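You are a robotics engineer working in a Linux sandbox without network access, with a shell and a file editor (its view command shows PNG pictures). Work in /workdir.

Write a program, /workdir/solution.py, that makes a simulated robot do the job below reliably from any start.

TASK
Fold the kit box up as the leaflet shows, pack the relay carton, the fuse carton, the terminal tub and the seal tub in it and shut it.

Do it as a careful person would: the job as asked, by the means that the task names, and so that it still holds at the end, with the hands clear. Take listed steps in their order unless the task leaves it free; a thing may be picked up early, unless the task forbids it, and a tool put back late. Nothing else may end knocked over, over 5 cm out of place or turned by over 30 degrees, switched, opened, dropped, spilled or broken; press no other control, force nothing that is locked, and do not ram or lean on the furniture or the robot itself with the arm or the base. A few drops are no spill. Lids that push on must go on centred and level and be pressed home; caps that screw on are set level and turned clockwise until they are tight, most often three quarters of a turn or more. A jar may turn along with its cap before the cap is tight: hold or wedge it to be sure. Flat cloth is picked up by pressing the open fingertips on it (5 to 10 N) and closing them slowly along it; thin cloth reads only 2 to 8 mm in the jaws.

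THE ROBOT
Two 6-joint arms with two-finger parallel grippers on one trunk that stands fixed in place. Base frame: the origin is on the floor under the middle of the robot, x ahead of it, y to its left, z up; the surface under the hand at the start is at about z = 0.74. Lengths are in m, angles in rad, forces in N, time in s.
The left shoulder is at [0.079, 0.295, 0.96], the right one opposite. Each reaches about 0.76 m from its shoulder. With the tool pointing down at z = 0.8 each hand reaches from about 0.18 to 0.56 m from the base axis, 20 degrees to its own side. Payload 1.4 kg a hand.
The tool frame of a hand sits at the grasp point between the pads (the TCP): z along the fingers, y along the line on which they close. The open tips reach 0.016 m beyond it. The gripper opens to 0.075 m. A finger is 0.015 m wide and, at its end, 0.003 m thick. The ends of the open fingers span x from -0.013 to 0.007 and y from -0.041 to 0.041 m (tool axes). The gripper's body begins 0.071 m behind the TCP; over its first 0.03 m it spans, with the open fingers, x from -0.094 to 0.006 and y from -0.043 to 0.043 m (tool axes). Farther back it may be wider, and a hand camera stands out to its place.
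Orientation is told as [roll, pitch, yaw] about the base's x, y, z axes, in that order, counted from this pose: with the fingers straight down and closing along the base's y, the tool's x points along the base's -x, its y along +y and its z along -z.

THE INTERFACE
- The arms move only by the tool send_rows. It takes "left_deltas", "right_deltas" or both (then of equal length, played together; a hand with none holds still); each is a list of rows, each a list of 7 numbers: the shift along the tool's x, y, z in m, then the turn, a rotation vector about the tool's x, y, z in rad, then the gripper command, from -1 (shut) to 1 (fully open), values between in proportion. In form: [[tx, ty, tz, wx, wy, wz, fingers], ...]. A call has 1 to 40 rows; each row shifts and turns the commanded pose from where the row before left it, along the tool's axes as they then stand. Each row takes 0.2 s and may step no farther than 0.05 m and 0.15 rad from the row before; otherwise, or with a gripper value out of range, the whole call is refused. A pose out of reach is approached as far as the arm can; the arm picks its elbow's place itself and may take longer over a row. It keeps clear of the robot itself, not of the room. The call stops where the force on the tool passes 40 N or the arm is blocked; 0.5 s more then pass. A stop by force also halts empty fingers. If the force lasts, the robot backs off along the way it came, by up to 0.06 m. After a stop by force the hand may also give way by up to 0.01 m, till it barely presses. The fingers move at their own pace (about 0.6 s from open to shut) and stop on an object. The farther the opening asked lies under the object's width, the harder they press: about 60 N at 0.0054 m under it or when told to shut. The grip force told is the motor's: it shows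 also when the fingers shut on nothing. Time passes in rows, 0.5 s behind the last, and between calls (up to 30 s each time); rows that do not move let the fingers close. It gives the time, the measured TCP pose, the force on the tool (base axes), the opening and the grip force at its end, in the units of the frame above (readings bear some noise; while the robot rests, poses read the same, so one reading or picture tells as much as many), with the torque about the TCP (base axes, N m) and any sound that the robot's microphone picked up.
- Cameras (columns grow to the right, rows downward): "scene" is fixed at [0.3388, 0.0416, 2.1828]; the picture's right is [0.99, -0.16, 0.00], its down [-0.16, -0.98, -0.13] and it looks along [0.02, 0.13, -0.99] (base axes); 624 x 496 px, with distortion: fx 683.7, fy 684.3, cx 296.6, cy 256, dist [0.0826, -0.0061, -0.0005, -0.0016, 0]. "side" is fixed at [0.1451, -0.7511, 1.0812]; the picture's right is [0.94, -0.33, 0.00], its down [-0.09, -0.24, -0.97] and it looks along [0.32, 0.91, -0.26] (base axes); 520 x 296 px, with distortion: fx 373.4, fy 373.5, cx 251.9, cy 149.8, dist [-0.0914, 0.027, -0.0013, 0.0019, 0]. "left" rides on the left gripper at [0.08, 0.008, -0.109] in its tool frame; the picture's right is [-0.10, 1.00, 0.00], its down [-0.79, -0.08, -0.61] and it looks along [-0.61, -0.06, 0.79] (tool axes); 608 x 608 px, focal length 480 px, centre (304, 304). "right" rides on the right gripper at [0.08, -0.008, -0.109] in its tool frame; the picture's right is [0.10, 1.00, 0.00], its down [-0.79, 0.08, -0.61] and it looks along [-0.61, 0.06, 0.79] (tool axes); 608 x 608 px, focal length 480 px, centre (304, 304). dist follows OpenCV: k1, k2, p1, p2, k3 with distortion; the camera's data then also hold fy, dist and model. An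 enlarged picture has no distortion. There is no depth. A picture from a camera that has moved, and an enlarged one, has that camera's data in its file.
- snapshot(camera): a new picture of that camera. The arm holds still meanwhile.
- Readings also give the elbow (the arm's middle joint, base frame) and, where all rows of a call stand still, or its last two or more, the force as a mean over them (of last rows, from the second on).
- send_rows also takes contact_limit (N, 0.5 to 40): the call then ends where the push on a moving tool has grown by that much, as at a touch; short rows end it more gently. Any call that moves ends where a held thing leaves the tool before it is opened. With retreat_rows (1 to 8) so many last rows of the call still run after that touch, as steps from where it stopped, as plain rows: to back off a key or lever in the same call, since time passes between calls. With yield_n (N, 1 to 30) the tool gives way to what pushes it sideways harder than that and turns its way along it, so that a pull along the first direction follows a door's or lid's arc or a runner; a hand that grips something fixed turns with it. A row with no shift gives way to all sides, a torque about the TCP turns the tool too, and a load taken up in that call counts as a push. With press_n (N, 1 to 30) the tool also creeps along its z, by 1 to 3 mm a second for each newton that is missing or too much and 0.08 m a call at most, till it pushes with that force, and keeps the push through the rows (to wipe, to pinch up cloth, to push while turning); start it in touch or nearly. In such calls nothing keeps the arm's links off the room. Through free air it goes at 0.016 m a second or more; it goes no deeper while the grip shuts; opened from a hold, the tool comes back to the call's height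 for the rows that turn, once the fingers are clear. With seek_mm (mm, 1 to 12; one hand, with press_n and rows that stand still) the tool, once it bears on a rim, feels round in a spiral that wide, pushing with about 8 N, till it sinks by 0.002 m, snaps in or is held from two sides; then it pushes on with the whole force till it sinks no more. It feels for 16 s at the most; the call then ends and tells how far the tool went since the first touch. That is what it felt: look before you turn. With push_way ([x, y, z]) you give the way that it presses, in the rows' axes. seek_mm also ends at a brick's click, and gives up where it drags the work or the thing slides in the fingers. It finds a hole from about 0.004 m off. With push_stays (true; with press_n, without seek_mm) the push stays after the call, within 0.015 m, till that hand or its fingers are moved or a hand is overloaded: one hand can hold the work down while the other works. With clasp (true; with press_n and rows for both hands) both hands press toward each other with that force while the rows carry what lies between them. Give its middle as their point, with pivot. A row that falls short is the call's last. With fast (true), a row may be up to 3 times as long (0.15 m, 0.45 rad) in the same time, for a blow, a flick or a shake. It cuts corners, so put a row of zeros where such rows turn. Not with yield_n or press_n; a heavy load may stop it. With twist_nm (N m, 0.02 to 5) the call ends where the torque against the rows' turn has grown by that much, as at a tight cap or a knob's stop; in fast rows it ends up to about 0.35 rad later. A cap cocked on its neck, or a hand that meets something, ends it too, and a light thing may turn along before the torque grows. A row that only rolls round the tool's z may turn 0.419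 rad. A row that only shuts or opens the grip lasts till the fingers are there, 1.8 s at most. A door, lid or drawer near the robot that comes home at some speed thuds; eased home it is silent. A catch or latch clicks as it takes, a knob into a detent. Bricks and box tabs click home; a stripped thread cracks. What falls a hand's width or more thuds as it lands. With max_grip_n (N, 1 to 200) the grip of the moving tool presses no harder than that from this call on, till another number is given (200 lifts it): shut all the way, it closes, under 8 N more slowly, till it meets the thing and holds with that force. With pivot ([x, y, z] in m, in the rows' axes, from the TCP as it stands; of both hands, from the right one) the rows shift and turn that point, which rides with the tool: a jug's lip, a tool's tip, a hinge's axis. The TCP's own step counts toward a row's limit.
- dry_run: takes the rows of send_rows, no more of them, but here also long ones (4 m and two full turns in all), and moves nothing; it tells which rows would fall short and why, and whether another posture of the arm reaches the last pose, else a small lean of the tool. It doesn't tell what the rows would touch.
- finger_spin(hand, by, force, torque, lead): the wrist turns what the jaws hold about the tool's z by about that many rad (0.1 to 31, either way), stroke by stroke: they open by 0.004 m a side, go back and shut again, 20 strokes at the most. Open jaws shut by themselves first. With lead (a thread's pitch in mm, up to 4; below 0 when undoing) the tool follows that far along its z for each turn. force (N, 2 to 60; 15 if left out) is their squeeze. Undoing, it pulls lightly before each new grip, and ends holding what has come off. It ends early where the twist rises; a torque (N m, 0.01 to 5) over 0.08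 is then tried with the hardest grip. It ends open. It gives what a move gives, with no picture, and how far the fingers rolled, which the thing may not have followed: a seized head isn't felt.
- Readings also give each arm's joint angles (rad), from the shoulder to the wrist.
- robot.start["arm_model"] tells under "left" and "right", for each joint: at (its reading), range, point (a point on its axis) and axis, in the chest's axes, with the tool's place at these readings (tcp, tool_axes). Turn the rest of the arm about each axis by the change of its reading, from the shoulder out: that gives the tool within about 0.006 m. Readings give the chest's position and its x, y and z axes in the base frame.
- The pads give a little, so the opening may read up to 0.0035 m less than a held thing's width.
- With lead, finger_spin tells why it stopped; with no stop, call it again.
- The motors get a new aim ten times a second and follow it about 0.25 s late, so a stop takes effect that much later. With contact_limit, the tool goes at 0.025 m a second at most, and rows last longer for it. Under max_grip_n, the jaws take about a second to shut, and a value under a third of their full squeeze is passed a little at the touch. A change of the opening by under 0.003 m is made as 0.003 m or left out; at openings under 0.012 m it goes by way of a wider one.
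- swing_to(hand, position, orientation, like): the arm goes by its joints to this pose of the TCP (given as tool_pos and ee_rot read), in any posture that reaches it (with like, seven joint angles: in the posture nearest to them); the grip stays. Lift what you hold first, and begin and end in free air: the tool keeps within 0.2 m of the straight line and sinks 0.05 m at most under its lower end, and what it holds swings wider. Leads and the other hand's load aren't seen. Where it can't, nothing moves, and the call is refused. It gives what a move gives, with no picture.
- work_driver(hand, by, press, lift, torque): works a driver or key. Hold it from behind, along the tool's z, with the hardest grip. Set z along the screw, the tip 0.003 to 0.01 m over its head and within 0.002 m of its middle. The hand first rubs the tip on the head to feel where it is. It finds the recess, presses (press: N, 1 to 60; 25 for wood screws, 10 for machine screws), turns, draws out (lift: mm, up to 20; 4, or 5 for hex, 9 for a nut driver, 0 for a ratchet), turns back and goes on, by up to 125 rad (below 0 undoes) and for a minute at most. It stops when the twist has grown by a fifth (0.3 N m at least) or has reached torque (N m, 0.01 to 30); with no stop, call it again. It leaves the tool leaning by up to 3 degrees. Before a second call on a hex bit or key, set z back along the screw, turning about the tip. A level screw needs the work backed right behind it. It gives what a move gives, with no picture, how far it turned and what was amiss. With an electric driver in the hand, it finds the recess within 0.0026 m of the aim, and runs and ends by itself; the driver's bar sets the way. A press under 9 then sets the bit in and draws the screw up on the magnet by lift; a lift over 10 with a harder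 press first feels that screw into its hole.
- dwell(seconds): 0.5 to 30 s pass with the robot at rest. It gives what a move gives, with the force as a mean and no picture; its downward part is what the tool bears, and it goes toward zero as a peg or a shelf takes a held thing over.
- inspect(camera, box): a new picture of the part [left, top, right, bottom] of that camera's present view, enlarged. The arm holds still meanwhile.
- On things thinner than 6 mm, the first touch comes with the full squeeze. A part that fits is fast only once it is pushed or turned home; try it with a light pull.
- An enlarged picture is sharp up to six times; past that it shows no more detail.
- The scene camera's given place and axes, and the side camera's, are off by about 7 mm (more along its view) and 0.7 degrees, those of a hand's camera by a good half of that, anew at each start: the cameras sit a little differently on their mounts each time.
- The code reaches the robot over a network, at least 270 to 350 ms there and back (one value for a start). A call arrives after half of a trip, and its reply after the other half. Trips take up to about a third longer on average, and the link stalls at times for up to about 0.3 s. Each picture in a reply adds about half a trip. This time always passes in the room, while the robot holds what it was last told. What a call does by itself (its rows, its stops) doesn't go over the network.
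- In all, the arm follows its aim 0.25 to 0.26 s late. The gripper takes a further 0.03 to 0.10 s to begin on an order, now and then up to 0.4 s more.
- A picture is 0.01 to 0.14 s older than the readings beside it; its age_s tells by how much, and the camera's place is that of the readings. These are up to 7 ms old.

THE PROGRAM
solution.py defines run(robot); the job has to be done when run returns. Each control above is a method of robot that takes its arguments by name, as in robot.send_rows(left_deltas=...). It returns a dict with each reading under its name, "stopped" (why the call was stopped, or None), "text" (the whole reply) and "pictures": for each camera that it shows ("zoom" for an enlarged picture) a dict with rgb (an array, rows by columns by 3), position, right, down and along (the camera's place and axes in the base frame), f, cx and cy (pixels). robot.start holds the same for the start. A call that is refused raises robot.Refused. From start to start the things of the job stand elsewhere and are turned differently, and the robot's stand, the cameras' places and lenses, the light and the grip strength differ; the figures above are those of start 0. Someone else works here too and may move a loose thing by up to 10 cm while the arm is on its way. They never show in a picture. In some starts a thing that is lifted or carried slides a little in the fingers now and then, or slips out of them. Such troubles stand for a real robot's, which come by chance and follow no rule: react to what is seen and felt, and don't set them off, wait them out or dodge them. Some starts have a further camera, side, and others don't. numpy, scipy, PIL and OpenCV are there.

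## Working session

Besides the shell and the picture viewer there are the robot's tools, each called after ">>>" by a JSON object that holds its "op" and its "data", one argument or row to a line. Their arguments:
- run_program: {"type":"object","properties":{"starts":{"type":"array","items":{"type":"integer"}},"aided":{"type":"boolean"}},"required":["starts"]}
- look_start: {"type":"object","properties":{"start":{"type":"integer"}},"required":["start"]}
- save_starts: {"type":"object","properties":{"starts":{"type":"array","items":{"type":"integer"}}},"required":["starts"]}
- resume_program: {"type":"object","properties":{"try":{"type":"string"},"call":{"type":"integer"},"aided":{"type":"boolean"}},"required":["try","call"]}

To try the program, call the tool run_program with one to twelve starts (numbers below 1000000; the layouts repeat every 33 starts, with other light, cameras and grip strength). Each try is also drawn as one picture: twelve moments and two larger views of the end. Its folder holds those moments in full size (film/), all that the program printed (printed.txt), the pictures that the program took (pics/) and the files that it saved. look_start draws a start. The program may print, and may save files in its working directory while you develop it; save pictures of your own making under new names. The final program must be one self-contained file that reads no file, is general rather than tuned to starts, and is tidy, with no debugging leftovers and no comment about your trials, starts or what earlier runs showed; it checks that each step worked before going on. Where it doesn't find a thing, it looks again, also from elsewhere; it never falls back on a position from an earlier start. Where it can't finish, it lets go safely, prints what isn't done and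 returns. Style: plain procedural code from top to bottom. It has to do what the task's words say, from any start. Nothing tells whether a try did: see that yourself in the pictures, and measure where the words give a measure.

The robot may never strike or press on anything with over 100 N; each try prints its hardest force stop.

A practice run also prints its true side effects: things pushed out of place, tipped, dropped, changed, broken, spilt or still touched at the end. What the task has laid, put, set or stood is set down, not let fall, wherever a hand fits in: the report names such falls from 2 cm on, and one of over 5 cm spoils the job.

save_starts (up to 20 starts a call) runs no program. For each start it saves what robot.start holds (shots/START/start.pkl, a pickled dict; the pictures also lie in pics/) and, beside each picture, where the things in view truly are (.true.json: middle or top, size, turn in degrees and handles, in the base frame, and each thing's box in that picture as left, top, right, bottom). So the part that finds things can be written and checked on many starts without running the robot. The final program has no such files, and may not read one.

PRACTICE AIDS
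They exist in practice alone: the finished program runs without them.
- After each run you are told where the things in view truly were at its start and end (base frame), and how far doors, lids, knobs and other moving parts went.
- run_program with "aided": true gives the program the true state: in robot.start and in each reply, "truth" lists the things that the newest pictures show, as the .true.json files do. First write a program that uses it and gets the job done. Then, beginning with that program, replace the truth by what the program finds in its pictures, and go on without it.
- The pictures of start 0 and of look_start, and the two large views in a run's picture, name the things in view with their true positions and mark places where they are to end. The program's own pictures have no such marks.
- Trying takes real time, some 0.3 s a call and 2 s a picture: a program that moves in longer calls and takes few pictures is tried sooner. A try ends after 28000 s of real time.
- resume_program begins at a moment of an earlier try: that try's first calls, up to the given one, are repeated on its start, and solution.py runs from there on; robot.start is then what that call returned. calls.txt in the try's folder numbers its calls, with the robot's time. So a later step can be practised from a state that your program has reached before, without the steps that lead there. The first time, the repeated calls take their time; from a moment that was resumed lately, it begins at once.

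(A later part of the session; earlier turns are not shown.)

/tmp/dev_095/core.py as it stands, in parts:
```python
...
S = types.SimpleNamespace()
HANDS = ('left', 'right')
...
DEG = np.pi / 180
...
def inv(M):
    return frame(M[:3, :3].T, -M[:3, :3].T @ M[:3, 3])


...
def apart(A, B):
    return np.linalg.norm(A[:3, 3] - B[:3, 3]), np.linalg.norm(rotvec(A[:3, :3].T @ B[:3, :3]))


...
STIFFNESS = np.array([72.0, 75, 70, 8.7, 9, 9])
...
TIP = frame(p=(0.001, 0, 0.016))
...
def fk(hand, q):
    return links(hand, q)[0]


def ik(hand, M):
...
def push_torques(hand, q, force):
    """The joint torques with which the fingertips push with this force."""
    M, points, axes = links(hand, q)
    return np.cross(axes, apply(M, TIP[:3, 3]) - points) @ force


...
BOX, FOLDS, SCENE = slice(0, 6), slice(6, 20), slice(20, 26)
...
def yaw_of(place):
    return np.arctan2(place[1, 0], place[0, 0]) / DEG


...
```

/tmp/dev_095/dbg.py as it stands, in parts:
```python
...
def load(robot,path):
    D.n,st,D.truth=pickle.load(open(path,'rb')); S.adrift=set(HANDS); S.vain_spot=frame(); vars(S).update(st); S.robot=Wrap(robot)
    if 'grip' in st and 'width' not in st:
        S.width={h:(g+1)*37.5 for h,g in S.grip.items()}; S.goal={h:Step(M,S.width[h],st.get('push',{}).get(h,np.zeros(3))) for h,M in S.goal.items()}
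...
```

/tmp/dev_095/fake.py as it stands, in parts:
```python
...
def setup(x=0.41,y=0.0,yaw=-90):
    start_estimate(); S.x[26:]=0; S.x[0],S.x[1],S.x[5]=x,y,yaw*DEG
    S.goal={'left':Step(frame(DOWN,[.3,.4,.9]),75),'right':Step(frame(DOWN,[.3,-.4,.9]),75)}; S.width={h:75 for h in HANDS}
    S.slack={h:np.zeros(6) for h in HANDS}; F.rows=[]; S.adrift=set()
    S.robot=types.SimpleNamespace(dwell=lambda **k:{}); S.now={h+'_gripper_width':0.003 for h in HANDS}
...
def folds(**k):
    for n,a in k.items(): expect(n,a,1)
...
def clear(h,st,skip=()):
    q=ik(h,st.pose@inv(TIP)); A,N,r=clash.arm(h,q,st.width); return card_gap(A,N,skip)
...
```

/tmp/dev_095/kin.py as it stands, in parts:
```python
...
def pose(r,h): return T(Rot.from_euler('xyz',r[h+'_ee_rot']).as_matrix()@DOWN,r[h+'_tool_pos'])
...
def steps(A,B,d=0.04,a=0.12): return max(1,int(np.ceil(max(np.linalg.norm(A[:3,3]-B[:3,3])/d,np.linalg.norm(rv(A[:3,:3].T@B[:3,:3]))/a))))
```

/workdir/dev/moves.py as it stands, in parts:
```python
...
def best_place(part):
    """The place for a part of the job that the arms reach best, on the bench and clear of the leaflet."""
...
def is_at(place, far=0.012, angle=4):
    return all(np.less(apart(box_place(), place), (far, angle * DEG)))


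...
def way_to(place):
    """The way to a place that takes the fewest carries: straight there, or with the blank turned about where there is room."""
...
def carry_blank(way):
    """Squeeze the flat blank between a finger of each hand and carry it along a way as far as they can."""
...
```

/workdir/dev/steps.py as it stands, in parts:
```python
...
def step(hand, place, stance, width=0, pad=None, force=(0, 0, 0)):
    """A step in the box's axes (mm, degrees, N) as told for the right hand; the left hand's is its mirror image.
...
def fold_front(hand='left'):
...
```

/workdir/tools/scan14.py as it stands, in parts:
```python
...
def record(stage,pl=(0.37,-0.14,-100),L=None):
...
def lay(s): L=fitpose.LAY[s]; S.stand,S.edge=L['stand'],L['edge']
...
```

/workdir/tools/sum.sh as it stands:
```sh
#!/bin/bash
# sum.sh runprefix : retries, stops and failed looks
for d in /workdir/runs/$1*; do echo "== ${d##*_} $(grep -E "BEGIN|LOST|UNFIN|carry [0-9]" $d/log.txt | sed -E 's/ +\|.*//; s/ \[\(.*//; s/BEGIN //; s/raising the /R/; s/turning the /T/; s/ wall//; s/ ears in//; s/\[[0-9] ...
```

```bash
cd /workdir; tools/sum.sh 096; L=runs/096_start231/log.txt; n=$(grep -n "BEGIN folding the wings" $L | head -1 | cut -d: -f1); tail -n +$n $L | grep -E "BEGIN|LOST|STAGE|STOPPED|look |CHECK" | cut -c1-210 | head -70
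```

```text
== start146 UNFINISHED the blank could not be brought within reach 
== start179 c4/8 c5/5 Rright LOST Rright LOST Rright LOST UNFINISHED Rright did not work 
[218] STOPPED stopped in row 9 (left hand): the arm was blocked (hand on something outside); the com
[234] STOPPED stopped in row 9 (left hand): the arm was blocked (hand on something outside); the com
[250] STOPPED stopped in row 9 (left hand): the arm was blocked (hand on something outside); the com
== start231 c7/7 c4/4 Rright Rleft Tleft Tright roll Rfront Rlid folding the wings folding the flap folding the flap LOST folding the flap shut shut mv shut mv UNFINISHED shut did not work 
[398] STOPPED stopped in row 17 (left hand): the force on the tool passed its limit at 40 N (the rea
[400] STOPPED stopped in row 2 (right hand): the force on the tool changed by as much as was asked; 
[538] look left False fit 0.89 n235 r40 c8384 [0. 0. 0.] box [390.5   0.3] -88.5 (333 -4 741 y-113 t0) rside=8
[576] look left False fit 0.88 n211 r40 c7943 [0. 0. 0.] box [370.6  -0.5] -92.7 (314 -2 741 y-118 t0) rside=8
[614] look left False fit 0.88 n213 r40 c8165 [0. 0. 0.] box [365.8  -1. ] -92.9 (306 0 741 y-118 t0) rside=88
== start240 c10/17 c8/8 Rright Rleft Tleft Tright roll mv Rfront Rlid mv folding the wings folding the flap shut 
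== start278 c4/8 c7/7 c3/5 c3/5 c3/3 Rright LOST Rright LOST Rright LOST UNFINISHED Rright did not work 
[151] STOPPED stopped in row 8 (left hand): the arm was blocked (hand on something outside); the com
[208] STOPPED stopped in row 9 (left hand): the arm was blocked (hand on something outside); the com
[224] STOPPED stopped in row 9 (left hand): the arm was blocked (hand on something outside); the com
[240] STOPPED stopped in row 9 (left hand): the arm was blocked (hand on something outside); the com
[319] BEGIN folding the wings  | rside=89 lside=92 rfe=90 lfe=90 rbe=91 lbe=90 top=80 inner=99 rwing=2 (385 4 741 y-91 t0) t777 real 1193
[321] look left True fit 0.84 n365 r5 c0 [-1.1 -0.4  1.5] box [385.    4.5] -91.0 (385 4 741 y-91 t0) rside=88/89 lside=89/92 rfe=90/90 lfe=90/90 rbe=91/91 lbe=91/90 front=91/89 top=84/80 inner=95/99 back=48/48
[324] look right True fit 0.82 n204 r5 c0 [ 0.9  1.5 -0.1] box [385.5   4.5] -91.0 (385 4 741 y-91 t0) rside=88/? lside=89/92 rfe=90/90 lfe=90/90 rbe=91/? lbe=91/90 front=91/89 top=84/80 inner=95/99 back=48/48 
[344] look scene True fit 0.92 n335 r39 c0 box [382.7   2.8] -91.4 (382 2 743 y-92 t1) rside=89/89 lside=91/92 rfe=90/? lfe=90/90 rbe=91/91 lbe=91/90 front=90/? top=84/? inner=95/? back=58/59 lid=28/26 lwing=96
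[366] look scene True fit 0.41 n342 r5 c15 box [382.4   3. ] -91.4 (379 6 742 y-91 t0) rside=88/89 lside=91/92 rfe=90/90 lfe=90/? rbe=91/91 lbe=91/90 front=91/? top=84/? inner=95/? back=58/58 lid=28/27 rwing=92
[373] look scene True fit 0.86 n430 r20 c0 box [379.9   8.4] -89.5 (379 8 741 y-90 t0) rside=88/89 lside=91/92 rfe=90/90 lfe=90/90 rbe=91/91 lbe=91/90 front=90/? top=84/80 inner=95/99 back=47/? lid=24/? rwing=9
[373] BEGIN folding the flap  | rside=89 lside=92 rfe=90 lfe=90 rbe=91 lbe=90 top=80 inner=99 rwing=97 lwing=98 (379 8 741 y-90 t0) t920 real 1593
[375] look left True fit 0.84 n375 r5 c0 [-0.4  0.3  0.5] box [379.4   8.5] -89.6 (379 8 741 y-90 t0) rside=88/89 lside=91/92 rfe=90/90 lfe=90/90 rbe=91/91 lbe=91/90 front=92/89 top=85/80 inner=95/99 back=48/48
[378] look right True fit 0.80 n268 r40 c0 [-6.7 30.7 27.7] box [358.2   2.9] -89.8 (379 8 741 y-90 t0) rside=88/89 lside=89/92 rfe=90/90 lfe=90/90 rbe=91/? lbe=91/90 front=92/89 top=85/80 inner=95/99 back=46/4
[390] look scene True fit 0.85 n439 r40 c0 box [379.6   8.6] -89.6 (379 8 741 y-90 t0) rside=89/89 lside=92/92 rfe=90/90 lfe=90/90 rbe=91/91 lbe=91/91 front=91/? top=85/80 inner=95/99 back=41/? lid=28/? rwing=9
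[390] BEGIN folding the flap  | rside=89 lside=92 rfe=90 lfe=90 rbe=91 lbe=91 top=80 inner=99 rwing=96 lwing=98 (379 8 741 y-90 t0) t972 real 1680
[392] look left True fit 0.85 n383 r5 c0 [-0.1 -0.4  0.3] box [379.4   8.7] -89.6 (379 8 741 y-90 t0) rside=89/89 lside=92/92 rfe=90/90 lfe=90/90 rbe=92/91 lbe=91/91 front=92/89 top=86/80 inner=95/99 back=30/30
[395] look right True fit 0.79 n297 r40 c0 [-7.3 23.1 18.5] box [364.8   3.3] -90.1 (379 7 741 y-90 t0) rside=89/89 lside=89/92 rfe=90/90 lfe=90/90 rbe=91/? lbe=91/91 front=92/89 top=86/80 inner=95/99 back=29/3
[398] STOPPED stopped in row 17 (left hand): the force on the tool passed its limit at 40 N (the readings are from after the stop); the commanded pose is now the measured one
[398] LOST  | rside=89 lside=92 lfe=90 rbe=139 lbe=127 front=89 top=80 inner=99 rwing=101 flap=-1 (396 13 742 y-77 t0) t997 real 1722
[400] STOPPED stopped in row 2 (right hand): the force on the tool changed by as much as was asked; the commanded pose now lies on the row's line, as far along as the tool got
[412] look scene True fit 0.87 n382 r20 c0 box [387.   -1.1] -88.5 (389 -2 741 y-89 t0) rside=89/89 lside=91/92 rfe=90/90 lfe=90/90 rbe=91/91 lbe=91/91 front=95/? top=85/80 inner=95/99 back=40/? lid=49/? rwing=
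[412] BEGIN folding the flap  | rside=89 lside=92 rfe=90 lfe=90 rbe=91 lbe=91 top=80 inner=99 rwing=97 lwing=98 (389 -2 741 y-89 t0) t1023 real 1780
[414] look left True fit 0.75 n402 r5 c29 [ 0.5 -0.1 -0.1] box [387.1  -0.8] -88.5 (389 -2 741 y-89 t0) rside=88/89 lside=91/92 rfe=90/90 lfe=90/90 rbe=89/? lbe=91/91 front=95/89 top=85/80 inner=95/99 back=39/2
[417] look right True fit 0.82 n291 r38 c130 [-1.1 -3.2  3.2] box [390.7  -2.5] -87.9 (389 -2 741 y-89 t0) rside=88/? lside=85/92 rfe=90/90 lfe=90/90 rbe=89/? lbe=91/91 front=95/89 top=85/80 inner=95/99 back=33
[429] look scene True fit 0.83 n453 r40 c266 box [387.5  -0.3] -88.5 (390 -2 741 y-89 t0) rside=88/89 lside=92/92 rfe=90/90 lfe=90/90 rbe=89/91 lbe=90/91 front=95/? top=85/80 inner=95/99 back=38/? lid=21/? rwin
[429] STAGE fold_lid  | rside=89 lside=92 rfe=90 lfe=90 rbe=91 lbe=91 top=80 inner=99 rwing=96 lwing=98 (390 -2 741 y-89 t0)
[429] CHECKPOINT fold_lid call 429 clock 1074.8 real 1872
[432] look scene True fit 0.82 n456 r17 c0 box [387.1  -0.1] -88.5 (390 -2 741 y-89 t0) rside=88/89 lside=92/92 rfe=90/90 lfe=90/90 rbe=89/91 lbe=90/91 front=95/89 top=85/80 inner=95/99 back=36/? lid=23/? rwing
[449] look left True fit 0.73 n472 r5 c83 [-0.6  0.4  0.6] box [387.1  -0.1] -88.4 (390 -2 741 y-89 t0) rside=88/? lside=92/92 rfe=90/? lfe=90/90 rbe=89/91 lbe=90/91 front=95/89 top=80/80 inner=95/99 back=36/12
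[454] look scene True fit 0.82 n456 r17 c0 box [387.2   0.1] -88.5 (390 -2 741 y-89 t0) rside=88/89 lside=92/92 rfe=90/90 lfe=90/90 rbe=89/91 lbe=90/91 front=95/89 top=80/80 inner=95/99 back=34/? lid=26/? rwing
[471] look left True fit 0.84 n456 r36 c0 [-1.1 -1.4  2.3] box [390.7  -2.1] -88.4 (390 -2 741 y-89 t0) rside=84/89 lside=92/92 rfe=90/90 lfe=90/90 rbe=88/91 lbe=90/91 front=92/89 top=80/80 inner=95/99 back=17/
[476] look scene True fit 0.88 n453 r20 c0 box [389.7   0.4] -88.5 (390 -2 741 y-89 t0) rside=88/89 lside=92/92 rfe=90/90 lfe=90/90 rbe=90/91 lbe=90/91 front=91/89 top=80/80 inner=95/99 back=15/? lid=49/? rwing
[491] look right True fit 0.87 n483 r5 c0 [-0.9  0.8  0.1] box [389.7   0.3] -88.5 (390 -2 741 y-89 t0) rside=88/89 lside=92/? rfe=90/90 lfe=90/? rbe=90/91 lbe=90/91 front=91/89 top=77/80 inner=95/99 back=14/12
[496] look scene True fit 0.89 n455 r17 c0 box [389.9   0.4] -88.5 (390 -2 741 y-89 t0) rside=88/89 lside=92/92 rfe=90/90 lfe=90/90 rbe=90/91 lbe=89/91 front=91/89 top=77/80 inner=95/99 back=13/? lid=51/? rwing
[511] look right True fit 0.88 n335 r5 c0 [-1.3  0.5  1.3] box [390.1   0.4] -88.5 (390 -2 741 y-89 t0) rside=88/89 lside=92/92 rfe=90/90 lfe=90/90 rbe=90/91 lbe=92/91 front=91/89 top=77/80 inner=95/99 back=13/
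[516] look scene True fit 0.89 n454 r17 c0 box [390.1   0.4] -88.5 (390 -2 741 y-89 t0) rside=88/89 lside=92/92 rfe=90/90 lfe=90/90 rbe=90/91 lbe=92/91 front=91/89 top=77/80 inner=95/99 back=13/? lid=52/? rwing
[520] STAGE pack_all  | rside=89 lside=92 rfe=90 lfe=90 rbe=91 lbe=91 front=89 top=80 inner=99 lwing=98 (390 -2 741 y-89 t0)
[520] CHECKPOINT pack_all call 520 clock 1256.9 real 2156
[520] BEGIN shutting the lid  | rside=89 lside=92 rfe=90 lfe=90 rbe=91 lbe=91 front=89 top=80 inner=99 lwing=98 (390 -2 741 y-89 t0) t1257 real 2156
[526] look left True fit 0.85 n467 r5 c0 [-0.1 -0.9  1. ] box [390.4   0.3] -88.5 (390 -2 741 y-89 t0) rside=88/89 lside=92/92 rfe=90/90 lfe=90/90 rbe=91/91 lbe=92/91 front=90/89 top=77/80 inner=95/99 back=12/?
[527] look right True fit 0.93 n387 r5 c0 [ 0.1 -0.9  0.4] box [390.5   0.3] -88.5 (390 -2 741 y-89 t0) rside=88/89 lside=92/92 rfe=90/90 lfe=90/90 rbe=92/91 lbe=93/91 front=90/89 top=77/80 inner=95/99 back=12/
[531] look left True fit 0.90 n412 r5 c0 [-0.3  0.7  0.5] box [390.5   0.3] -88.5 (390 -2 741 y-89 t0) rside=88/? lside=92/88 rfe=90/90 lfe=90/90 rbe=91/91 lbe=93/? front=90/89 top=78/80 inner=95/99 back=12/? l
[538] look left False fit 0.89 n235 r40 c8384 [0. 0. 0.] box [390.5   0.3] -88.5 (333 -4 741 y-113 t0) rside=88/? lside=92/? rfe=90/90 lfe=90/90 rbe=91/106 lbe=93/? front=90/89 top=78/79 inner=95/100 back=90/43
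[544] look scene True fit 0.67 n292 r20 c0 box [334.5  -1.8] -112.4 (333 -4 741 y-113 t0) rside=88/88 lside=92/88 rfe=90/? lfe=90/90 rbe=91/91 lbe=93/91 front=90/? top=78/? inner=95/? back=55/22 lid=27/67 rwing
[544] BEGIN shutting the lid  | rside=88 lside=88 lfe=90 rbe=91 lbe=91 back=22 lid=67 rwing=96 lwing=98 flap=69 (333 -4 741 y-113 t0) t1315 real 2271
[544] BEGIN moving the box  | rside=88 lside=88 lfe=90 rbe=91 lbe=91 back=22 lid=67 rwing=96 lwing=98 flap=69 (333 -4 741 y-113 t0) t1315 real 2271
[546] look left True fit 0.80 n246 r5 c0 [ 0.4 -0.4 -0.3] box [334.5  -1.8] -112.4 (333 -4 741 y-113 t0) rside=88/? lside=91/88 rfe=90/? lfe=90/90 rbe=91/91 lbe=93/91 front=90/89 top=78/79 inner=95/100 back=55/
[558] look scene True fit 0.83 n427 r40 c0 box [372.2  -0.4] -92.8 (369 -2 741 y-93 t0) rside=88/88 lside=90/90 rfe=90/90 lfe=90/90 rbe=91/91 lbe=93/91 front=88/? top=78/79 inner=95/100 back=45/? lid=26/? rwing
[564] look left True fit 0.84 n455 r5 c0 [-1.9  2.9  0.7] box [370.7  -0.5] -92.8 (369 -2 741 y-93 t0) rside=88/88 lside=89/90 rfe=90/90 lfe=90/90 rbe=93/91 lbe=93/91 front=90/89 top=78/79 inner=95/100 back=41/
[565] look right True fit 0.88 n396 r5 c0 [ 0.7 -0.4  0.5] box [370.9  -0.4] -92.8 (369 -2 741 y-93 t0) rside=88/88 lside=90/90 rfe=90/90 lfe=90/90 rbe=93/91 lbe=94/91 front=89/89 top=78/79 inner=95/100 back=40
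[569] look left True fit 0.87 n413 r5 c0 [-1.3  1.5  0.2] box [370.6  -0.5] -92.7 (369 -2 741 y-93 t0) rside=89/? lside=89/88 rfe=90/90 lfe=90/90 rbe=92/91 lbe=94/? front=90/89 top=79/79 inner=95/100 back=40/? 
[576] look left False fit 0.88 n211 r40 c7943 [0. 0. 0.] box [370.6  -0.5] -92.7 (314 -2 741 y-118 t0) rside=89/? lside=89/? rfe=90/90 lfe=90/90 rbe=92/106 lbe=94/? front=90/89 top=79/78 inner=95/100 back=90/43
[582] look scene True fit 0.71 n241 r20 c0 box [316.4   0.3] -117.2 (314 -2 741 y-118 t0) rside=88/88 lside=89/88 rfe=90/? lfe=90/90 rbe=92/91 lbe=94/91 front=90/? top=79/? inner=95/? back=54/22 lid=27/67 rwing
[582] BEGIN shutting the lid  | rside=88 lside=88 lfe=90 rbe=91 lbe=91 back=22 lid=67 rwing=96 lwing=97 flap=71 (314 -2 741 y-118 t0) t1389 real 2399
[582] BEGIN moving the box  | rside=88 lside=88 lfe=90 rbe=91 lbe=91 back=22 lid=67 rwing=96 lwing=97 flap=71 (314 -2 741 y-118 t0) t1389 real 2399
[584] look left True fit 0.87 n245 r5 c0 [-1.1 -0.2 -0.2] box [316.3   0.2] -117.2 (314 -2 741 y-118 t0) rside=88/? lside=89/88 rfe=90/? lfe=90/90 rbe=92/91 lbe=94/91 front=90/89 top=79/78 inner=95/100 back=54/
[596] look scene True fit 0.81 n429 r40 c0 box [368.6  -1.1] -93.0 (365 -3 741 y-93 t0) rside=88/88 lside=90/90 rfe=90/90 lfe=90/90 rbe=92/91 lbe=94/91 front=86/? top=79/78 inner=95/? back=48/? lid=22/63 rwing=
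[602] look left True fit 0.87 n456 r6 c0 [-0.6  3.1  0.5] box [366.4  -1. ] -93.0 (365 -3 741 y-93 t0) rside=88/88 lside=90/90 rfe=90/90 lfe=90/90 rbe=93/91 lbe=94/91 front=89/89 top=79/78 inner=95/100 back=46/
[603] look right True fit 0.86 n418 r5 c0 [0.1 0.5 0.4] box [366.1  -1. ] -93.0 (365 -3 741 y-93 t0) rside=88/88 lside=90/90 rfe=90/90 lfe=90/90 rbe=93/91 lbe=94/91 front=89/89 top=79/78 inner=95/100 back=45/? 
[607] look left True fit 0.89 n405 r5 c11 [-1.2  1.6 -0. ] box [365.8  -1. ] -92.9 (365 -3 741 y-93 t0) rside=88/? lside=90/88 rfe=90/90 lfe=90/90 rbe=94/91 lbe=95/? front=90/90 top=81/78 inner=95/100 back=46/?
[614] look left False fit 0.88 n213 r40 c8165 [0. 0. 0.] box [365.8  -1. ] -92.9 (306 0 741 y-118 t0) rside=88/? lside=90/? rfe=90/90 lfe=90/90 rbe=94/97 lbe=95/? front=90/90 top=81/78 inner=95/101 back=90/42 l
[620] look scene True fit 0.67 n225 r20 c0 box [308.4   2.2] -117.8 (306 0 741 y-118 t0) rside=88/88 lside=89/88 rfe=90/? lfe=90/90 rbe=94/91 lbe=95/91 front=90/? top=81/? inner=95/? back=54/22 lid=27/67 rwing=
```

```bash
cd /workdir; sed -n 455,548p dev/core.py; python - <<'E'
import re,glob,numpy as np
rows=[]
for f in glob.glob('/workdir/runs/09[0-9]*/log.txt')+glob.glob('/workdir/runs/08[5-9]*/log.txt'):
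    stage='look_round'
    for l in open(f):
        if 'STAGE' in l and 'LOST' not in l: stage='after_'+l.split()[2]
        m=re.match(r'\[(\d+)\] look (left|right) True fit (\S+) n(\d+) r(\d+) c(\d+) \[([^\]]+)\]',l)
        if m: rows.append((np.linalg.norm([float(v) for v in m[7].split()]),f.split('/')[3],m[1],m[2],m[3],m[5],stage))
rows=[r for r in rows if r[-1]!='look_round']
rows.sort(reverse=True); print(len(rows), np.percentile([r[0] for r in rows],[50,90,99]))
for r in rows[:14]: print('%.1f'%r[0],*r[1:])
E
```

```text
    ys, xs = np.nonzero(warm - cv2.erode(warm, np.array([[0, 1, 0], [1, 1, 1], [0, 1, 0]], np.uint8)))
    smooth = cv2.GaussianBlur(np.clip(red, -0.25, 0.25), (0, 0), 1.3)
    n = -unit(np.stack([cv2.Sobel(smooth, -1, 1, 0)[ys, xs], cv2.Sobel(smooth, -1, 0, 1)[ys, xs]], 1))
    u = np.stack([xs, ys], 1) + 0.5 * n
    dull = (red < -0.08) & (np.hypot(red + 0.25, blue + 0.18) < 0.3)
    keep = ((sample(card * 1.0, u - 3 * n) > 0.5) & (sample(dull * 1.0, u + 3 * n) > 0.5) & (sample(dull * 1.0, u + 6 * n) > 0.5)
            & ~hands_mask(camera, picture, C)[ys, xs] & (u > 4).all(1) & (u < np.array(red.shape[::-1]) - 5).all(1))
    u, n = u[keep][::2], n[keep][::2]
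    steps = np.arange(-3, 3.1, 0.5)
    profile = sample(image[..., 0] - image[..., 1] * np.exp(S.cast.get(camera, (0,))[0] - 0.25),
                     u[:, None] + steps[None, :, None] * n[:, None])
    share = ((profile - profile[:, -1:]) / np.maximum(profile[:, :1] - profile[:, -1:], 1)).clip(0, 1)
    return u + (0.5 * share.sum(1) - 3.25)[:, None] * n, n


def outline_in_view(picture, C, F):
    """The box's silhouette: points in the room, their panels, their pixels and their normals in the picture."""
    eye, R, X = C[:3, 3], F[RIM_PANEL, :3, :3], rim_in_room(F)
    N, Z = np.einsum('nij,nj->ni', R, RIM_NORMAL), R[:, :, 2]
    view = eye - X
    X = X - Z * (CARD / 2 * np.sign((view * Z).sum(1) * (view * N).sum(1)))[:, None]
    along = np.cross(Z, N)
    out = unit(np.cross(along, view))
    out *= np.sign((out * N).sum(1))[:, None]
    u = project(picture, C, X)
    size = np.array(picture['rgb'].shape[1::-1])
    k = np.nonzero((u > -80).all(1) & (u < size + 80).all(1) & (-view @ C[:3, 2] > 0.03))[0]
    k = k[np.isinf(first_hit(F, eye, X[k] + 0.0005 * out[k]))]
    n = unit(project(picture, C, X[k] + MM * along[k]) - u[k])[:, ::-1] * [1, -1]
    n *= np.sign(((project(picture, C, X[k] + MM * out[k]) - u[k]) * n).sum(1))[:, None]
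    return X[k], RIM_PANEL[k], u[k], n


def edge_rows(picture, C, F, X, panel, n, J_camera):
    """How far each edge point moves along its normal with each estimated figure."""
    g = np.stack([((project(picture, C, X + 1e-5 * e) - project(picture, C, X)) * n).sum(1) / 1e-5 for e in np.eye(3)], 1)
    H = -np.c_[g, np.cross(X - C[:3, 3], g)] @ J_camera
    H[:, BOX] = np.c_[g, np.cross(X - F[0, :3, 3], g)]
    for i in range(1, len(NAMES)):
        arm = X - apply(F[i], CREASE_AT[i])
        H[:, 5 + i] = CARRIED_BY[panel, i] * (np.cross(arm, g) @ (F[i, :3, :3] @ CREASE_AXIS[i]))
    return H


def match_view(camera, picture, edges, x, reaches):
    """Pull the estimate onto the edges of one picture. Gives it, its covariance and the share of edges explained."""
    points, normals = edges
    prior = np.linalg.inv(S.P + 1e-14 * np.eye(len(x)))
    J_camera = camera_jacobian(camera, picture, x)
    info, good = prior, np.zeros(len(points))
    for reach in reaches:
        C, F = camera_pose(camera, picture, x), panel_frames(box_pose(x), x[FOLDS])
        X, panel, u, n = outline_in_view(picture, C, F)
        if len(X) < 5 or len(points) < 5:
            return x, S.P, 0.0
        pixel = picture['f'] * MM / ((X - C[:3, 3]) @ C[:3, 2])
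        bend = 2 * max(reach, 3) * np.median(pixel)
        far, k = cKDTree(np.c_[u, bend * n]).query(np.c_[points, bend * normals])
        miss = ((points - u[k]) * n[k]).sum(1)
        scale = np.maximum(reach * pixel[k], 1.0)
        near = far < 2.5 * scale + 1.5 * pixel[k] + 0.2 * bend
        H = edge_rows(picture, C, F, X, panel, n, J_camera)[k]
        noise = (0.4 ** 2 + (0.25 * pixel[k]) ** 2 + (0.15 * scale) ** 2) * (4 + 4 * pixel[k])
        step = np.zeros(len(x))
        for _ in range(3):
            good = near / (1 + ((miss - H @ step) / scale) ** 2) ** 2
            info = prior + (H.T * (good / noise)) @ H
            step = np.linalg.solve(info, (H.T * (good / noise)) @ miss + prior @ (S.x - x))
        x = x + step
    P = np.linalg.inv(info)
    return x, (P + P.T) / 2, good.mean()


def absorb(camera, picture, wary=1):
    """Update the estimate from a picture's edges; the less sure it is, the farther and the more often they are sought."""
    C, F = camera_pose(camera, picture, S.x), panel_frames(box_pose(), S.x[FOLDS])
    edges = card_edges(camera, picture, C)
    X, panel, _, n = outline_in_view(picture, C, F)
    if len(X) < 20 or len(edges[0]) < 40:
        return False
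    H = edge_rows(picture, C, F, X, panel, n, camera_jacobian(camera, picture, S.x))
    doubts = np.sqrt(((H @ S.P) * H).sum(1)) * ((X - C[:3, 3]) @ C[:3, 2]) / picture['f'] / MM
    reach = np.clip(2.5 * np.percentile(doubts, 70), 5, 20) * wary
    reaches = list(np.geomspace(reach, 1.0, int(3.5 * np.log(reach)))) + [0.8, 0.8]
    best = match_view(camera, picture, edges, S.x, reaches)
    for _ in range(int(reach / 3)):
        if best[2] < 0.72:
            guess = S.rng.multivariate_normal(S.x, S.P, check_valid='ignore')
            best = max(best, match_view(camera, picture, edges, guess, reaches), key=lambda match: match[2])
    S.last_fit = best[2], len(edges[0]), reach  #dev
    if best[2] > 0.4:
        S.x, S.P = best[:2]
    return best[2] > 0.4

1305 [1.11803399 2.35541722 5.47847619]
50.9 088_start87 359 left 0.90 40 after_close_front
49.5 088_start87 379 left 0.90 40 after_close_front
49.0 088_start57 116 left 0.92 40 after_look_round
41.9 096_start231 378 right 0.80 40 after_stand_lid
30.5 096_start231 395 right 0.79 40 after_stand_lid
20.4 096_start240 394 right 0.59 5 after_stand_lid
16.6 088_start57 119 right 0.66 8 after_look_round
15.5 088_start87 341 left 0.74 6 after_close_front
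9.0 088_start57 130 left 0.78 6 after_make_ready
7.4 088_start57 121 right 0.86 6 after_look_round
6.6 088_start57 123 right 0.82 5 after_look_round
6.2 091_start129 509 left 0.96 12 after_pack_all
5.9 088_start68 453 left 0.80 11 after_pack_all
5.5 088_start87 397 left 0.72 6 after_close_front
```

View /workdir/runs/096_start231/ov/378.jpg

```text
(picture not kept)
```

```bash
cd /workdir; grep -E "^\[37[5-9]\]|^\[38[0-3]\]" runs/096_start231/log.txt | cut -c1-330; grep -E "^\[39[2-7]\]" runs/096_start240/log.txt | cut -c1-330; python - <<'E'
import sys; sys.path.insert(0,'/workdir/dev')
from core import *
import pickle
np.set_printoptions(precision=3,suppress=True,linewidth=200)
for run,ns in (('096_start231',(324,378)),('096_start240',(394,))):
  for n in ns:
    camera,p,a,_,st,seen=pickle.load(open('/workdir/runs/%s/ov/%03d.pkl'%(run,n),'rb'))
    print(n,st['q']['right'],np.array(st['now']['right_joint angles']) if 'now' in st else '',p.get('age_s'),np.sqrt(np.diag(st['P']))[[0,1,5]], np.sqrt(np.diag(st['P']))[FOLDS]/DEG)
E
```

```text
[375] look left True fit 0.84 n375 r5 c0 [-0.4  0.3  0.5] box [379.4   8.5] -89.6 (379 8 741 y-90 t0) rside=88/89 lside=91/92 rfe=90/90 lfe=90/90 rbe=91/91 lbe=91/90 front=92/89 top=85/80 inner=95/99 back=48/48 lid=23/? rwing=92/? lwing=98/?
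[376] hold_floor L[-40.7 -18.8  -0.8] e[-6.7 -6.8 -3.8] F[-2 -1 24] w0 | rside=89 lside=92 rfe=90 lfe=90 rbe=91 lbe=90 front=89 top=80 inner=99 back=48 (379 8 741 y-90 t0)
[377] take_lid R[ 85.1 144.  196.2] e[ -1.1  -4.3 -15.1] F[-2  6 -1] w60 | rside=89 lside=92 rfe=90 lfe=90 lbe=90 front=89 top=80 inner=99 back=48 (379 8 741 y-90 t0)
[378] look right True fit 0.80 n268 r40 c0 [-6.7 30.7 27.7] box [358.2   2.9] -89.8 (379 8 741 y-90 t0) rside=88/89 lside=89/92 rfe=90/90 lfe=90/90 rbe=91/? lbe=91/90 front=92/89 top=85/80 inner=95/99 back=46/48 lid=22/? rwing=97/? lwing=100/?
[379] take_lid R[ 69.6  88.4 159.2] e[ 19.6 -12.1 -25.3] F[ 5 -4  0] w16 | lside=92 rfe=90 lfe=90 lbe=118 front=89 top=80 inner=99 rwing=98 lwing=99 (379 8 741 y-90 t0)
[381] fold_flap R[ 49.4 178.5 128. ] e[-0.6  4.6 16.4] F[1 1 4] w0 | lside=92 rfe=90 lfe=90 lbe=91 front=89 top=80 inner=99 lid=40 rwing=96 (379 8 741 y-90 t0)
[382] wait  | lside=92 rfe=90 lfe=90 lbe=91 front=89 top=80 inner=99 lid=43 rwing=96 (379 8 741 y-90 t0) t953 real 1654
[383] fold_flap R[ 51.5 134.9 158.4] e[ 1.5 -0.1 -1. ] F[-1 -1 -2] w0 | lside=92 rfe=90 lfe=90 lbe=91 front=89 top=80 inner=99 back=30 rwing=96 (379 8 741 y-90 t0)
[392] hold_floor L[-38.8 -19.1  -1. ] e[-4.8 -7.1 -4. ] F[ 0  0 23] w0 | rside=90 lside=92 rfe=90 lfe=90 rbe=91 lbe=88 front=89 top=80 inner=99 back=48 (384 1 741 y-90 t0)
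[393] take_lid R[ 85.1 144.5 194.6] e[ -1.   -3.9 -16.8] F[-2  8  2] w60 | rside=90 lside=92 rfe=90 lfe=90 lbe=88 front=89 top=80 inner=99 back=48 (384 1 741 y-90 t0)
[394] look right True fit 0.59 n275 r5 c0 [-0.3 13.  15.7] box [383.2   3.1] -90.4 (384 1 741 y-90 t0) rside=90/90 lside=91/92 rfe=90/90 lfe=90/90 rbe=91/? lbe=88/88 front=93/89 top=84/80 inner=95/99 back=48/48 lid=22/? rwing=96/? lwing=97/?
[395] take_lid R[ 53.1  95.1 175.6] e[ 3.1 -4.9 -9.2] F[-2  9  2] w16 | lside=92 lfe=90 lbe=89 front=89 top=80 inner=99 back=62 lid=24 rwing=97 (384 1 741 y-90 t0)
[397] fold_flap R[ 55.4 171.3 112.3] e[ 5.4 -2.3  0.3] F[  5 -11  18] w2 | lside=92 rfe=90 lfe=90 lbe=89 front=89 top=80 inner=99 lid=58 rwing=97 flap=99 (384 1 741 y-90 t0)
324 [ 0.176  0.703 -0.267 -0.778 -0.896 -0.937] [ 0.176  0.703  0.     1.302  0.796  0.674 -0.939] 0.027 [0.006 0.005 0.008] [0.237 0.272 1.5   1.5   0.428 0.641 0.317 1.993 2.    0.548 0.575 0.132 0.134 0.126]
378 [ 0.278  1.089 -1.217 -0.043 -0.671 -0.983] [ 0.278  1.091  0.     0.351  1.531  0.899 -0.984] 0.035 [0.006 0.005 0.008] [0.309 0.319 3.354 3.354 0.911 3.068 0.936 3.557 3.606 0.897 0.963 5.    0.612 0.124]
394 [ 0.267  1.043 -1.123 -0.102 -0.655 -1.003] [ 0.265  1.049  0.     0.436  1.477  0.915 -1.004] 0.029 [0.006 0.006 0.008] [0.341 0.501 3.354 3.354 0.913 3.06  0.883 3.575 3.606 0.903 1.019 1.191 0.696 0.127]
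```

```bash
cd /workdir; grep -E "^\[(21[0-9]|22[0-1])\]" runs/096_start179/log.txt | cut -c1-200; grep -E "^\[(14[4-9]|15[0-3])\]" runs/096_start278/log.txt | cut -c1-200;  python - <<'E'
import re,glob,numpy as np
rows=[]
for f in glob.glob('/workdir/runs/09[0-9]*/log.txt')+glob.glob('/workdir/runs/08[5-9]*/log.txt'):
    n={'left':0,'right':0}
    for l in open(f):
        if 'STAGE' in l: break
        m=re.match(r'\[(\d+)\] look (left|right) True fit (\S+) n(\d+) r(\d+) c(\d+) \[([^\]]+)\]',l)
        if m: n[m[2]]+=1; rows.append((n[m[2]],np.linalg.norm([float(v) for v in m[7].split()])))
rows=np.array(rows)
for k in (1,2,3,4): print(k,np.percentile(rows[rows[:,0]==k,1],[50,90,100]).round(1))
E
ls runs/096_start179/film
```

```text
[210] look right True fit 0.87 n318 r5 c0 [ 0.3  0.4 -0.9] box [ 368.  -212.8] -92.8 (375 -212 742 y-93 t0) 
[211] travel R[ 108.2 -164.   180.5] e[ 2.7 -1.   0.5] F[-1  0  0] w75 |  (375 -212 742 y-93 t0)
[212] lift_hand L[-512.7 -193.1  182. ] e[1.1 0.6 2. ] F[1 1 1] w74 |  (375 -212 742 y-93 t0)
[213] travel L[-172.9  -15.5   81.9] e[-2.9 -0.5 -3.1] F[-4 -7  0] w0 |  (375 -212 742 y-93 t0)
[214] lift_hand R[ 108.1 -164.6  178.8] e[ 2.6 -1.6 -1.2] F[ 0 -1  0] w75 |  (375 -212 742 y-93 t0)
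[215] travel R[172.6   0.7  86. ] e[2.6 0.7 1. ] F[-2 -3  1] w0 |  (375 -212 742 y-93 t0)
[215] STAGE make_ready  |  (375 -212 742 y-93 t0)
[215] CHECKPOINT make_ready call 215 clock 441.6 real 572
[215] BEGIN raising the right wall  |  (375 -212 742 y-93 t0) t442 real 572
[216] hold_floor L[-34.4   2.   18.9] e[-0.4  2.   0.9] F[0 0 1] w0 |  (375 -212 742 y-93 t0)
[217] look left True fit 0.86 n348 r6 c0 [ 0.2  0.7 -0.3] box [ 367.8 -212.3] -92.8 (375 -212 742 y-93 t0) 
[218] STOPPED stopped in row 9 (left hand): the arm was blocked (hand on something outside); the commanded pose is now the measured one
[218] LOST  |  (375 -212 741 y-93 t0) t448 real 579
[219] release L[-33.3   1.8   5.7] e[-0.7  0.7 -1. ] F[-1  0  3] w0 |  (375 -212 741 y-93 t0)
[220] release R[172.4   1.3  85.9] e[-0.3  0.3 -0.2] F[ 0 -1  1] w0 |  (375 -212 741 y-93 t0)
[144] travel R[121.3  24.4  32.7] e[-0.3 -0.6 -0.8] F[-1 -1  2] w36 |  (373 -178 742 y-114 t0)
[145] look right True fit 0.92 n275 r5 c0 [-0.2 -0.3 -0.2] box [ 371.5 -187.5] -114.5 (373 -178 742 y-114 t0) 
[146] carry_blank L[-115.8  -86.5   12. ] e[-2.3 -1.1  1.2] F[0 0 2] w36 R[114.4  23.7   8.6] e[-1.3 -1.3 -0.8] F[0 0 1] w36 |  (373 -178 742 y-114 t0)
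[148] settle L[-113.3  -86.6   10.1] e[ 0.2 -1.2 -0.8] F[-1 -2 -2] w36 R[116.6  23.5   7.7] e[ 1.  -1.5 -1.7] F[ 0  3 -2] w36 |  (373 -178 742 y-114 t0)
[149] carry_blank L[-112.8  -85.5    5.8] e[ 0.7 -0.1  1. ] F[0 1 8] w36 R[118.2  23.2   3. ] e[ 2.6 -1.8 -0.5] F[-1 -1  9] w36 |  (373 -178 742 y-114 t0)
[150] carry_blank L[-110.1  -84.6    7.3] e[1.4 0.8 2.4] F[-9 -7  5] w36 R[107.8  19.    4.7] e[-5.8 -6.   1.2] F[ 6 -1  4] w36 |  (373 -176 742 y-114 t0)
[151] STOPPED stopped in row 8 (left hand): the arm was blocked (hand on something outside); the commanded pose is now the measured one
[152] release L[-111.   -82.4   11.8] e[6.9 5.1 2.8] F[-1 -1 -2] w36 | lfe=1 (371 -189 742 y-104 t0)
[153] release R[106.6  18.4  13.3] e[-4.5 -5.1  0.7] F[ 0 -1  2] w36 | lfe=1 (371 -189 742 y-104 t0)
1 [ 8.9 15.4 31.3]
2 [1.6 2.4 4.3]
3 [ 1.5  3.2 44.5]
4 [ 1.2  1.9 10.9]
00_0s.png
01_13s.png
02_55s.png
03_77s.png
04_101s.png
05_139s.png
06_167s.png
07_226s.png
08_285s.png
09_361s.png
10_502s.png
11_539s.png
```

```bash
cd /workdir; sed -n 20,50p dev/dbg.py | cut -c1-220; python - <<'E'
import sys; sys.path.insert(0,'/workdir/dev')
from core import *
import pickle,glob
np.set_printoptions(precision=3,suppress=True,linewidth=200)
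def rd(run):
    f=open(run+'/lag.pkl','rb')
    while True:
        try: yield pickle.load(f)
        except EOFError: return
rows=[]
for run in sorted(glob.glob('/workdir/runs/09[356]_*')):
    for k,aim,q,r in rd(run):
        for h in HANDS:
            d,a=apart(aim[h],fk(h,q[h])); rows.append((d,a,run[-12:],k,h,abs(ik(h,aim[h])-q[h]).max()))
rows.sort(reverse=True)
for r in rows[:10]: print('%.3f %.2f'%r[:2],*r[2:])
E
grep -E "^(218|225|226|227|228) " runs/096_start179/calls.txt | cut -c1-200; grep -n "blocked" runs/096_start179/calls.txt | cut -c1-300
```

```text
            ex=[l for l in r['text'].split('\n') if not l.startswith(('clock','stops so far','stopped in row','left_','right_','chest','left joints','right joints'))]
            if ex and k not in('inspect','snapshot','dry_run'): log('TEXT',str(ex)[:220])
            if k=='send_rows' and 'out of reach' in r['text'] and D.strict: raise SystemExit('short')
            return r
        return f
def tang(): return {n:D.seen['kit box '+m]['now'] for n,m in TRUE.items() if 'kit box '+m in D.seen}
def tbox():
    b=D.truth.get('kit box'); return (b['centre'],b['yaw'],b['tilt']) if b else None
def inbox(h): return inv(at(0,0,0,np.eye(3)))@tip(h)
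def show(tag='',hands=HANDS):
    log(tag,*['%s %s F%s'%(h[0],inbox(h)[:3,3]*1000,np.array(S.now[h+'_wrist_force'])) for h in hands],' '.join('%s=%.0f'%kv for kv in tang().items() if abs(kv[1])>=1),tbox())
def overlay(camera,p,x=None,k=1,edges=True):
    x=S.x if x is None else x
    im=p['rgb'][:,:,::-1].copy(); C=camera_pose(camera,p,x); F=panel_frames(box_pose(x),x[FOLDS])
    if k!=1: im=cv2.resize(im,None,fx=k,fy=k,interpolation=cv2.INTER_CUBIC)
    for i,o in enumerate(OUTLINES):
        P=apply(F[i],np.c_[o,np.zeros(len(o))])
        if ((P-C[:3,3])@C[:3,2]).min()>0.01: cv2.polylines(im,[np.round(((project(p,C,P)+0.5)*k-0.5)*16).astype(np.int32)],True,(0,255,255),1,cv2.LINE_AA,4)
    if edges:
        for u in card_edges(camera,p,C)[0]: im[int((u[1]+.5)*k),int((u[0]+.5)*k)]=(255,0,255)
    for h in HANDS:
        for s in(-1,1):
            u=project(p,C,apply(tip(h),[0.0055,s*(S.now[h+'_gripper_width']/2+.001),0])); cv2.circle(im,tuple(int(v) for v in np.clip((u+.5)*k,-999,9999)),2,(0,0,255),-1)
    return im
def state(): return {k:v for k,v in vars(S).items() if k!='robot'}
core.checkpoint=lambda n:save(n)
_absorb=core.absorb; _look=core.look; _take=core.take; _close=core.take_close
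def keep(f):
    def g(*a): D.pic=f(*a); D.before=pickle.dumps({k:v for k,v in state().items() if k not in('scene','now','spots')}); return D.pic
    return g
core.take=take=keep(_take); core.take_close=take_close=keep(_close)
0.142 0.44 093_start153 353 left 0.23865480961289753
0.141 0.44 093_start153 355 left 0.23665963911204035
0.141 0.44 093_start153 354 left 0.23665963911204035
0.141 0.44 093_start153 357 left 0.23469814896595165
0.141 0.44 093_start153 356 left 0.23469814896595165
0.137 0.43 093_start133 310 left 0.24276093531803156
0.136 0.43 093_start133 312 left 0.2400719767072561
0.136 0.43 093_start133 314 left 0.2402131623810546
0.136 0.43 093_start133 313 left 0.2402131623810546
0.136 0.43 093_start133 311 left 0.24032445224921228
218 448.4 s send_rows
225 460.3 s send_rows
226 462.2 s send_rows
227 463.4 s swing_to
228 465.0 s send_rows
```

```bash
cd /workdir; python - <<'E'
import sys; sys.path.insert(0,'/workdir/dev')
from core import *
import pickle,glob,re,collections
np.set_printoptions(precision=2,suppress=True,linewidth=200)
def rd(run):
    f=open(run+'/lag.pkl','rb')
    while True:
        try: yield pickle.load(f)
        except EOFError: return
best=collections.defaultdict(list)
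for run in sorted(glob.glob('/workdir/runs/09[0356]_*')):
    names={}; st=''
    try: lines=open(run+'/log.txt').readlines()
    except FileNotFoundError: continue
    for l in lines:
        if 'BEGIN' in l: st=l.split('BEGIN ')[1].split('  ')[0][:22]
        m=re.match(r'\[(\d+)\] (\w+) ([LR])\[',l)
        if m: names[int(m[1])]=(st,m[2],m[3])
    for k,aim,q,r in rd(run):
        if k in names:
            for h in HANDS:
                if h[0].upper()==names[k][2]:
                    lag=abs(ik(h,aim[h])-q[h]); best[names[k]].append((lag.max(),lag.argmax()+1,run[-3:]))
for k,v in best.items():
    if max(v)[0]>0.17: print(k,len(v),'max %.3f j%d %s'%max(v),'p90 %.3f'%np.percentile([a[0] for a in v],90))
E
grep -E "^\[35[2-8]\]" runs/093_start153/log.txt | cut -c1-120
```

```text
('raising the right wall', 'hold_floor', 'L') 42 max 0.204 j5 164 p90 0.194
('raising the right wall', 'prise_side', 'R') 54 max 0.201 j5 228 p90 0.197
('raising the left wall', 'hold_floor', 'R') 36 max 0.202 j5 235 p90 0.196
('raising the left wall', 'prise_side', 'L') 74 max 0.195 j4 162 p90 0.186
('raising the front wall', 'hold_floor', 'R') 72 max 0.197 j5 235 p90 0.187
('raising the front wall', 'lock_front', 'R') 111 max 0.244 j5 159 p90 0.234
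('raising the lid', 'hold_floor', 'L') 18 max 0.243 j4 133 p90 0.205
('folding the wings and ', 'hold_floor', 'L') 64 max 0.250 j4 133 p90 0.207
('moving the box', 'hold_floor', 'L') 18 max 0.239 j4 153 p90 0.214
('folding the wings', 'hold_floor', 'L') 4 max 0.199 j4 240 p90 0.189
('folding the flap', 'hold_floor', 'L') 8 max 0.197 j4 240 p90 0.181
[352] hold_floor L[-32.7 -11.7  17.6] e[-0.7  0.3 -0.4] F[1 0 2] w0 | lside=92 rfe=90 lfe=90 rbe=91 lbe=91 front=89 top=
[353] hold_floor L[-34.  -23.   -2.9] e[ -2.  -11.   -5.9] F[ 2  0 20] w0 | lside=92 rfe=90 lfe=90 rbe=91 lbe=91 front=8
[354] raise_lid R[ 97.8  60.7 125.1] e[ 1.8 -2.2 -5.4] F[ 0  6 -1] w0 | lside=92 rfe=90 lfe=90 lbe=91 front=89 top=80 in
[355] raise_lid R[ 96.9  15.5 111.8] e[ 0.9 -0.1  1. ] F[-1  3  4] w0 | rside=90 lside=92 lfe=90 lbe=91 front=89 top=80 
[356] wait  | rside=90 lside=92 lfe=90 lbe=91 front=89 top=80 inner=98 back=91 lid=44 rwing=9 (356 -105 741 y-92 t0) t82
[357] raise_lid R[141.6 146.7  74.3] e[ 0.6  0.4 -0.8] F[-2 -4  0] w0 | rside=90 lside=92 rfe=90 lfe=90 lbe=91 front=89 
[358] lift_hand L[-32.2 -11.8  86.1] e[-0.2  0.2  1.1] F[ 0 -1 -2] w0 | lside=92 rfe=90 lfe=90 rbe=91 lbe=91 front=89 to
```

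```bash
cd /workdir; cat > /tmp/gv.py <<'E'
import sys; sys.path.insert(0,'/workdir/dev'); sys.path.insert(0,'/workdir/tools')
from scan14 import *
import scan14
G={}
def rec(paths,*a,**k):
    S.heard='click' if sys._getframe(1).f_code.co_name!='lock_front' or any(np.linalg.norm(s.force)>15 for p in paths.values() for s in p) or S.heard else ''; name=sys._getframe(1).f_code.co_name
    if name in('travel','lift_hand','work'): name=sys._getframe(2).f_code.co_name
    for h,p in paths.items():
        for st in p:
            g=abs(push_torques(h,ik(h,st.pose@inv(TIP)),st.force)/STIFFNESS); G[h[0]+':'+name]=max(G.get(h[0]+':'+name,(0,)),(g.max(),g.argmax()+1,np.linalg.norm(st.force)))
        S.goal[h]=p[-1]
steps.follow=moves.follow=core.follow=rec
for st,part in (('sides','sides'),('le','left ears'),('re','right ears'),('raise','front'),('front','front'),('lid','lid'),('wings','wings'),('flap','shut'),('shut','shut')):
    print('==',st)
    for s in map(int,sys.argv[1:]):
        setup(); lay(s); B=best_place(part); pl=(B[0,3],B[1,3],yaw_of(B)); G.clear()
        if st=='front':
            setup(*pl); lay(s); S.heard=''
            for h in HANDS: S.goal[h]=step(h,(170,0,85),(-90,0,15))
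            folds(rside=87,lside=87,rfe=84,lfe=84,rbe=82,lbe=82,front=33); S.now={h+'_gripper_width':0.011 for h in HANDS}; fold_front()
        else: record(st,pl,s)
        print('  ',s,*['%s %.3f j%d %.0fN'%(k,*v) for k,v in G.items() if v[0]>0.17])
for s in map(int,sys.argv[1:]):
    b=fitpose.LAY[s]['things']['kit box']; setup(*b['centre'][:2],b['yaw']); lay(s); B=best_place('sides')
    for k in range(4):
        if is_at(B): break
        G.clear(); carry_blank(way_to(B)); print('carry',s,*['%s %.3f j%d %.0fN'%(k,*v) for k,v in G.items() if v[0]>0.1])
E
python /tmp/gv.py 0 22 14; python - <<'E'
import sys; sys.path.insert(0,'/workdir/dev')
from core import *
import pickle
np.set_printoptions(precision=3,suppress=True,linewidth=200)
f=open('/workdir/runs/096_start278/lag.pkl','rb')
while True:
    k,aim,q,r=pickle.load(f)
    if 149<=k<=152: print(k,ik('left',aim['left'])-q['left'],q['left'],r.get('left_wrist_force'))
    if k>152: break
E
```

```text
== sides
   0 l:hold_floor 0.210 j5 20N r:prise_side 0.242 j5 13N r:hold_floor 0.210 j5 20N l:prise_side 0.239 j5 13N
   22 l:hold_floor 0.190 j5 20N r:prise_side 0.248 j5 13N r:hold_floor 0.209 j5 20N l:prise_side 0.229 j5 13N
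   14 l:hold_floor 0.260 j4 20N r:prise_side 0.262 j5 13N r:hold_floor 0.187 j5 20N l:prise_side 0.288 j4 13N l:push_side 0.184 j4 8N
== le
   0
   22
   14
== re
   0
   22
   14
== raise
   0 r:hold_floor 0.208 j5 22N
   22 r:hold_floor 0.196 j5 22N
   14 r:hold_floor 0.189 j5 22N
== front
   0 r:hold_floor 0.188 j5 20N r:lock_front 0.237 j5 20N
   22 r:hold_floor 0.175 j5 20N r:lock_front 0.229 j5 20N
   14 r:lock_front 0.221 j5 20N
== lid
   0 l:hold_floor 0.220 j4 18N
   22 l:hold_floor 0.216 j4 18N
   14 l:hold_floor 0.211 j4 18N
== wings
   0 l:hold_floor 0.220 j4 18N
   22 l:hold_floor 0.219 j4 18N
   14 l:hold_floor 0.213 j4 18N
== flap
   0 l:hold_floor 0.220 j4 18N
   22 l:hold_floor 0.220 j4 18N
   14 l:hold_floor 0.215 j4 18N
== shut
   0
   22
   14
carry 0 l:carry_blank 0.152 j4 7N r:carry_blank 0.139 j5 7N
carry 22 l:carry_blank 0.143 j4 7N r:carry_blank 0.139 j5 7N
carry 14 l:carry_blank 0.142 j4 7N r:carry_blank 0.137 j5 7N
carry 14 l:carry_blank 0.183 j4 7N r:carry_blank 0.138 j5 7N
149 [-0.002  0.044  0.025  0.019 -0.014 -0.003] [-0.813  0.742  0.149 -1.222  0.118 -0.436] [0.6, -0.5, 8.0]
150 [-0.032  0.015 -0.027 -0.136  0.069 -0.033] [-0.815  0.742  0.14  -1.219  0.124 -0.444] [-2.2, 11.4, 5.2]
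151 [0. 0. 0. 0. 0. 0.] [-0.905  0.703  0.188 -1.214  0.018 -0.697] [-0.2, 1.2, 0.6]
152 [-0.004 -0.011 -0.005  0.022 -0.003 -0.   ] [-0.905  0.702  0.185 -1.24   0.029 -0.702] [-1.0, 1.0, -2.4]
```

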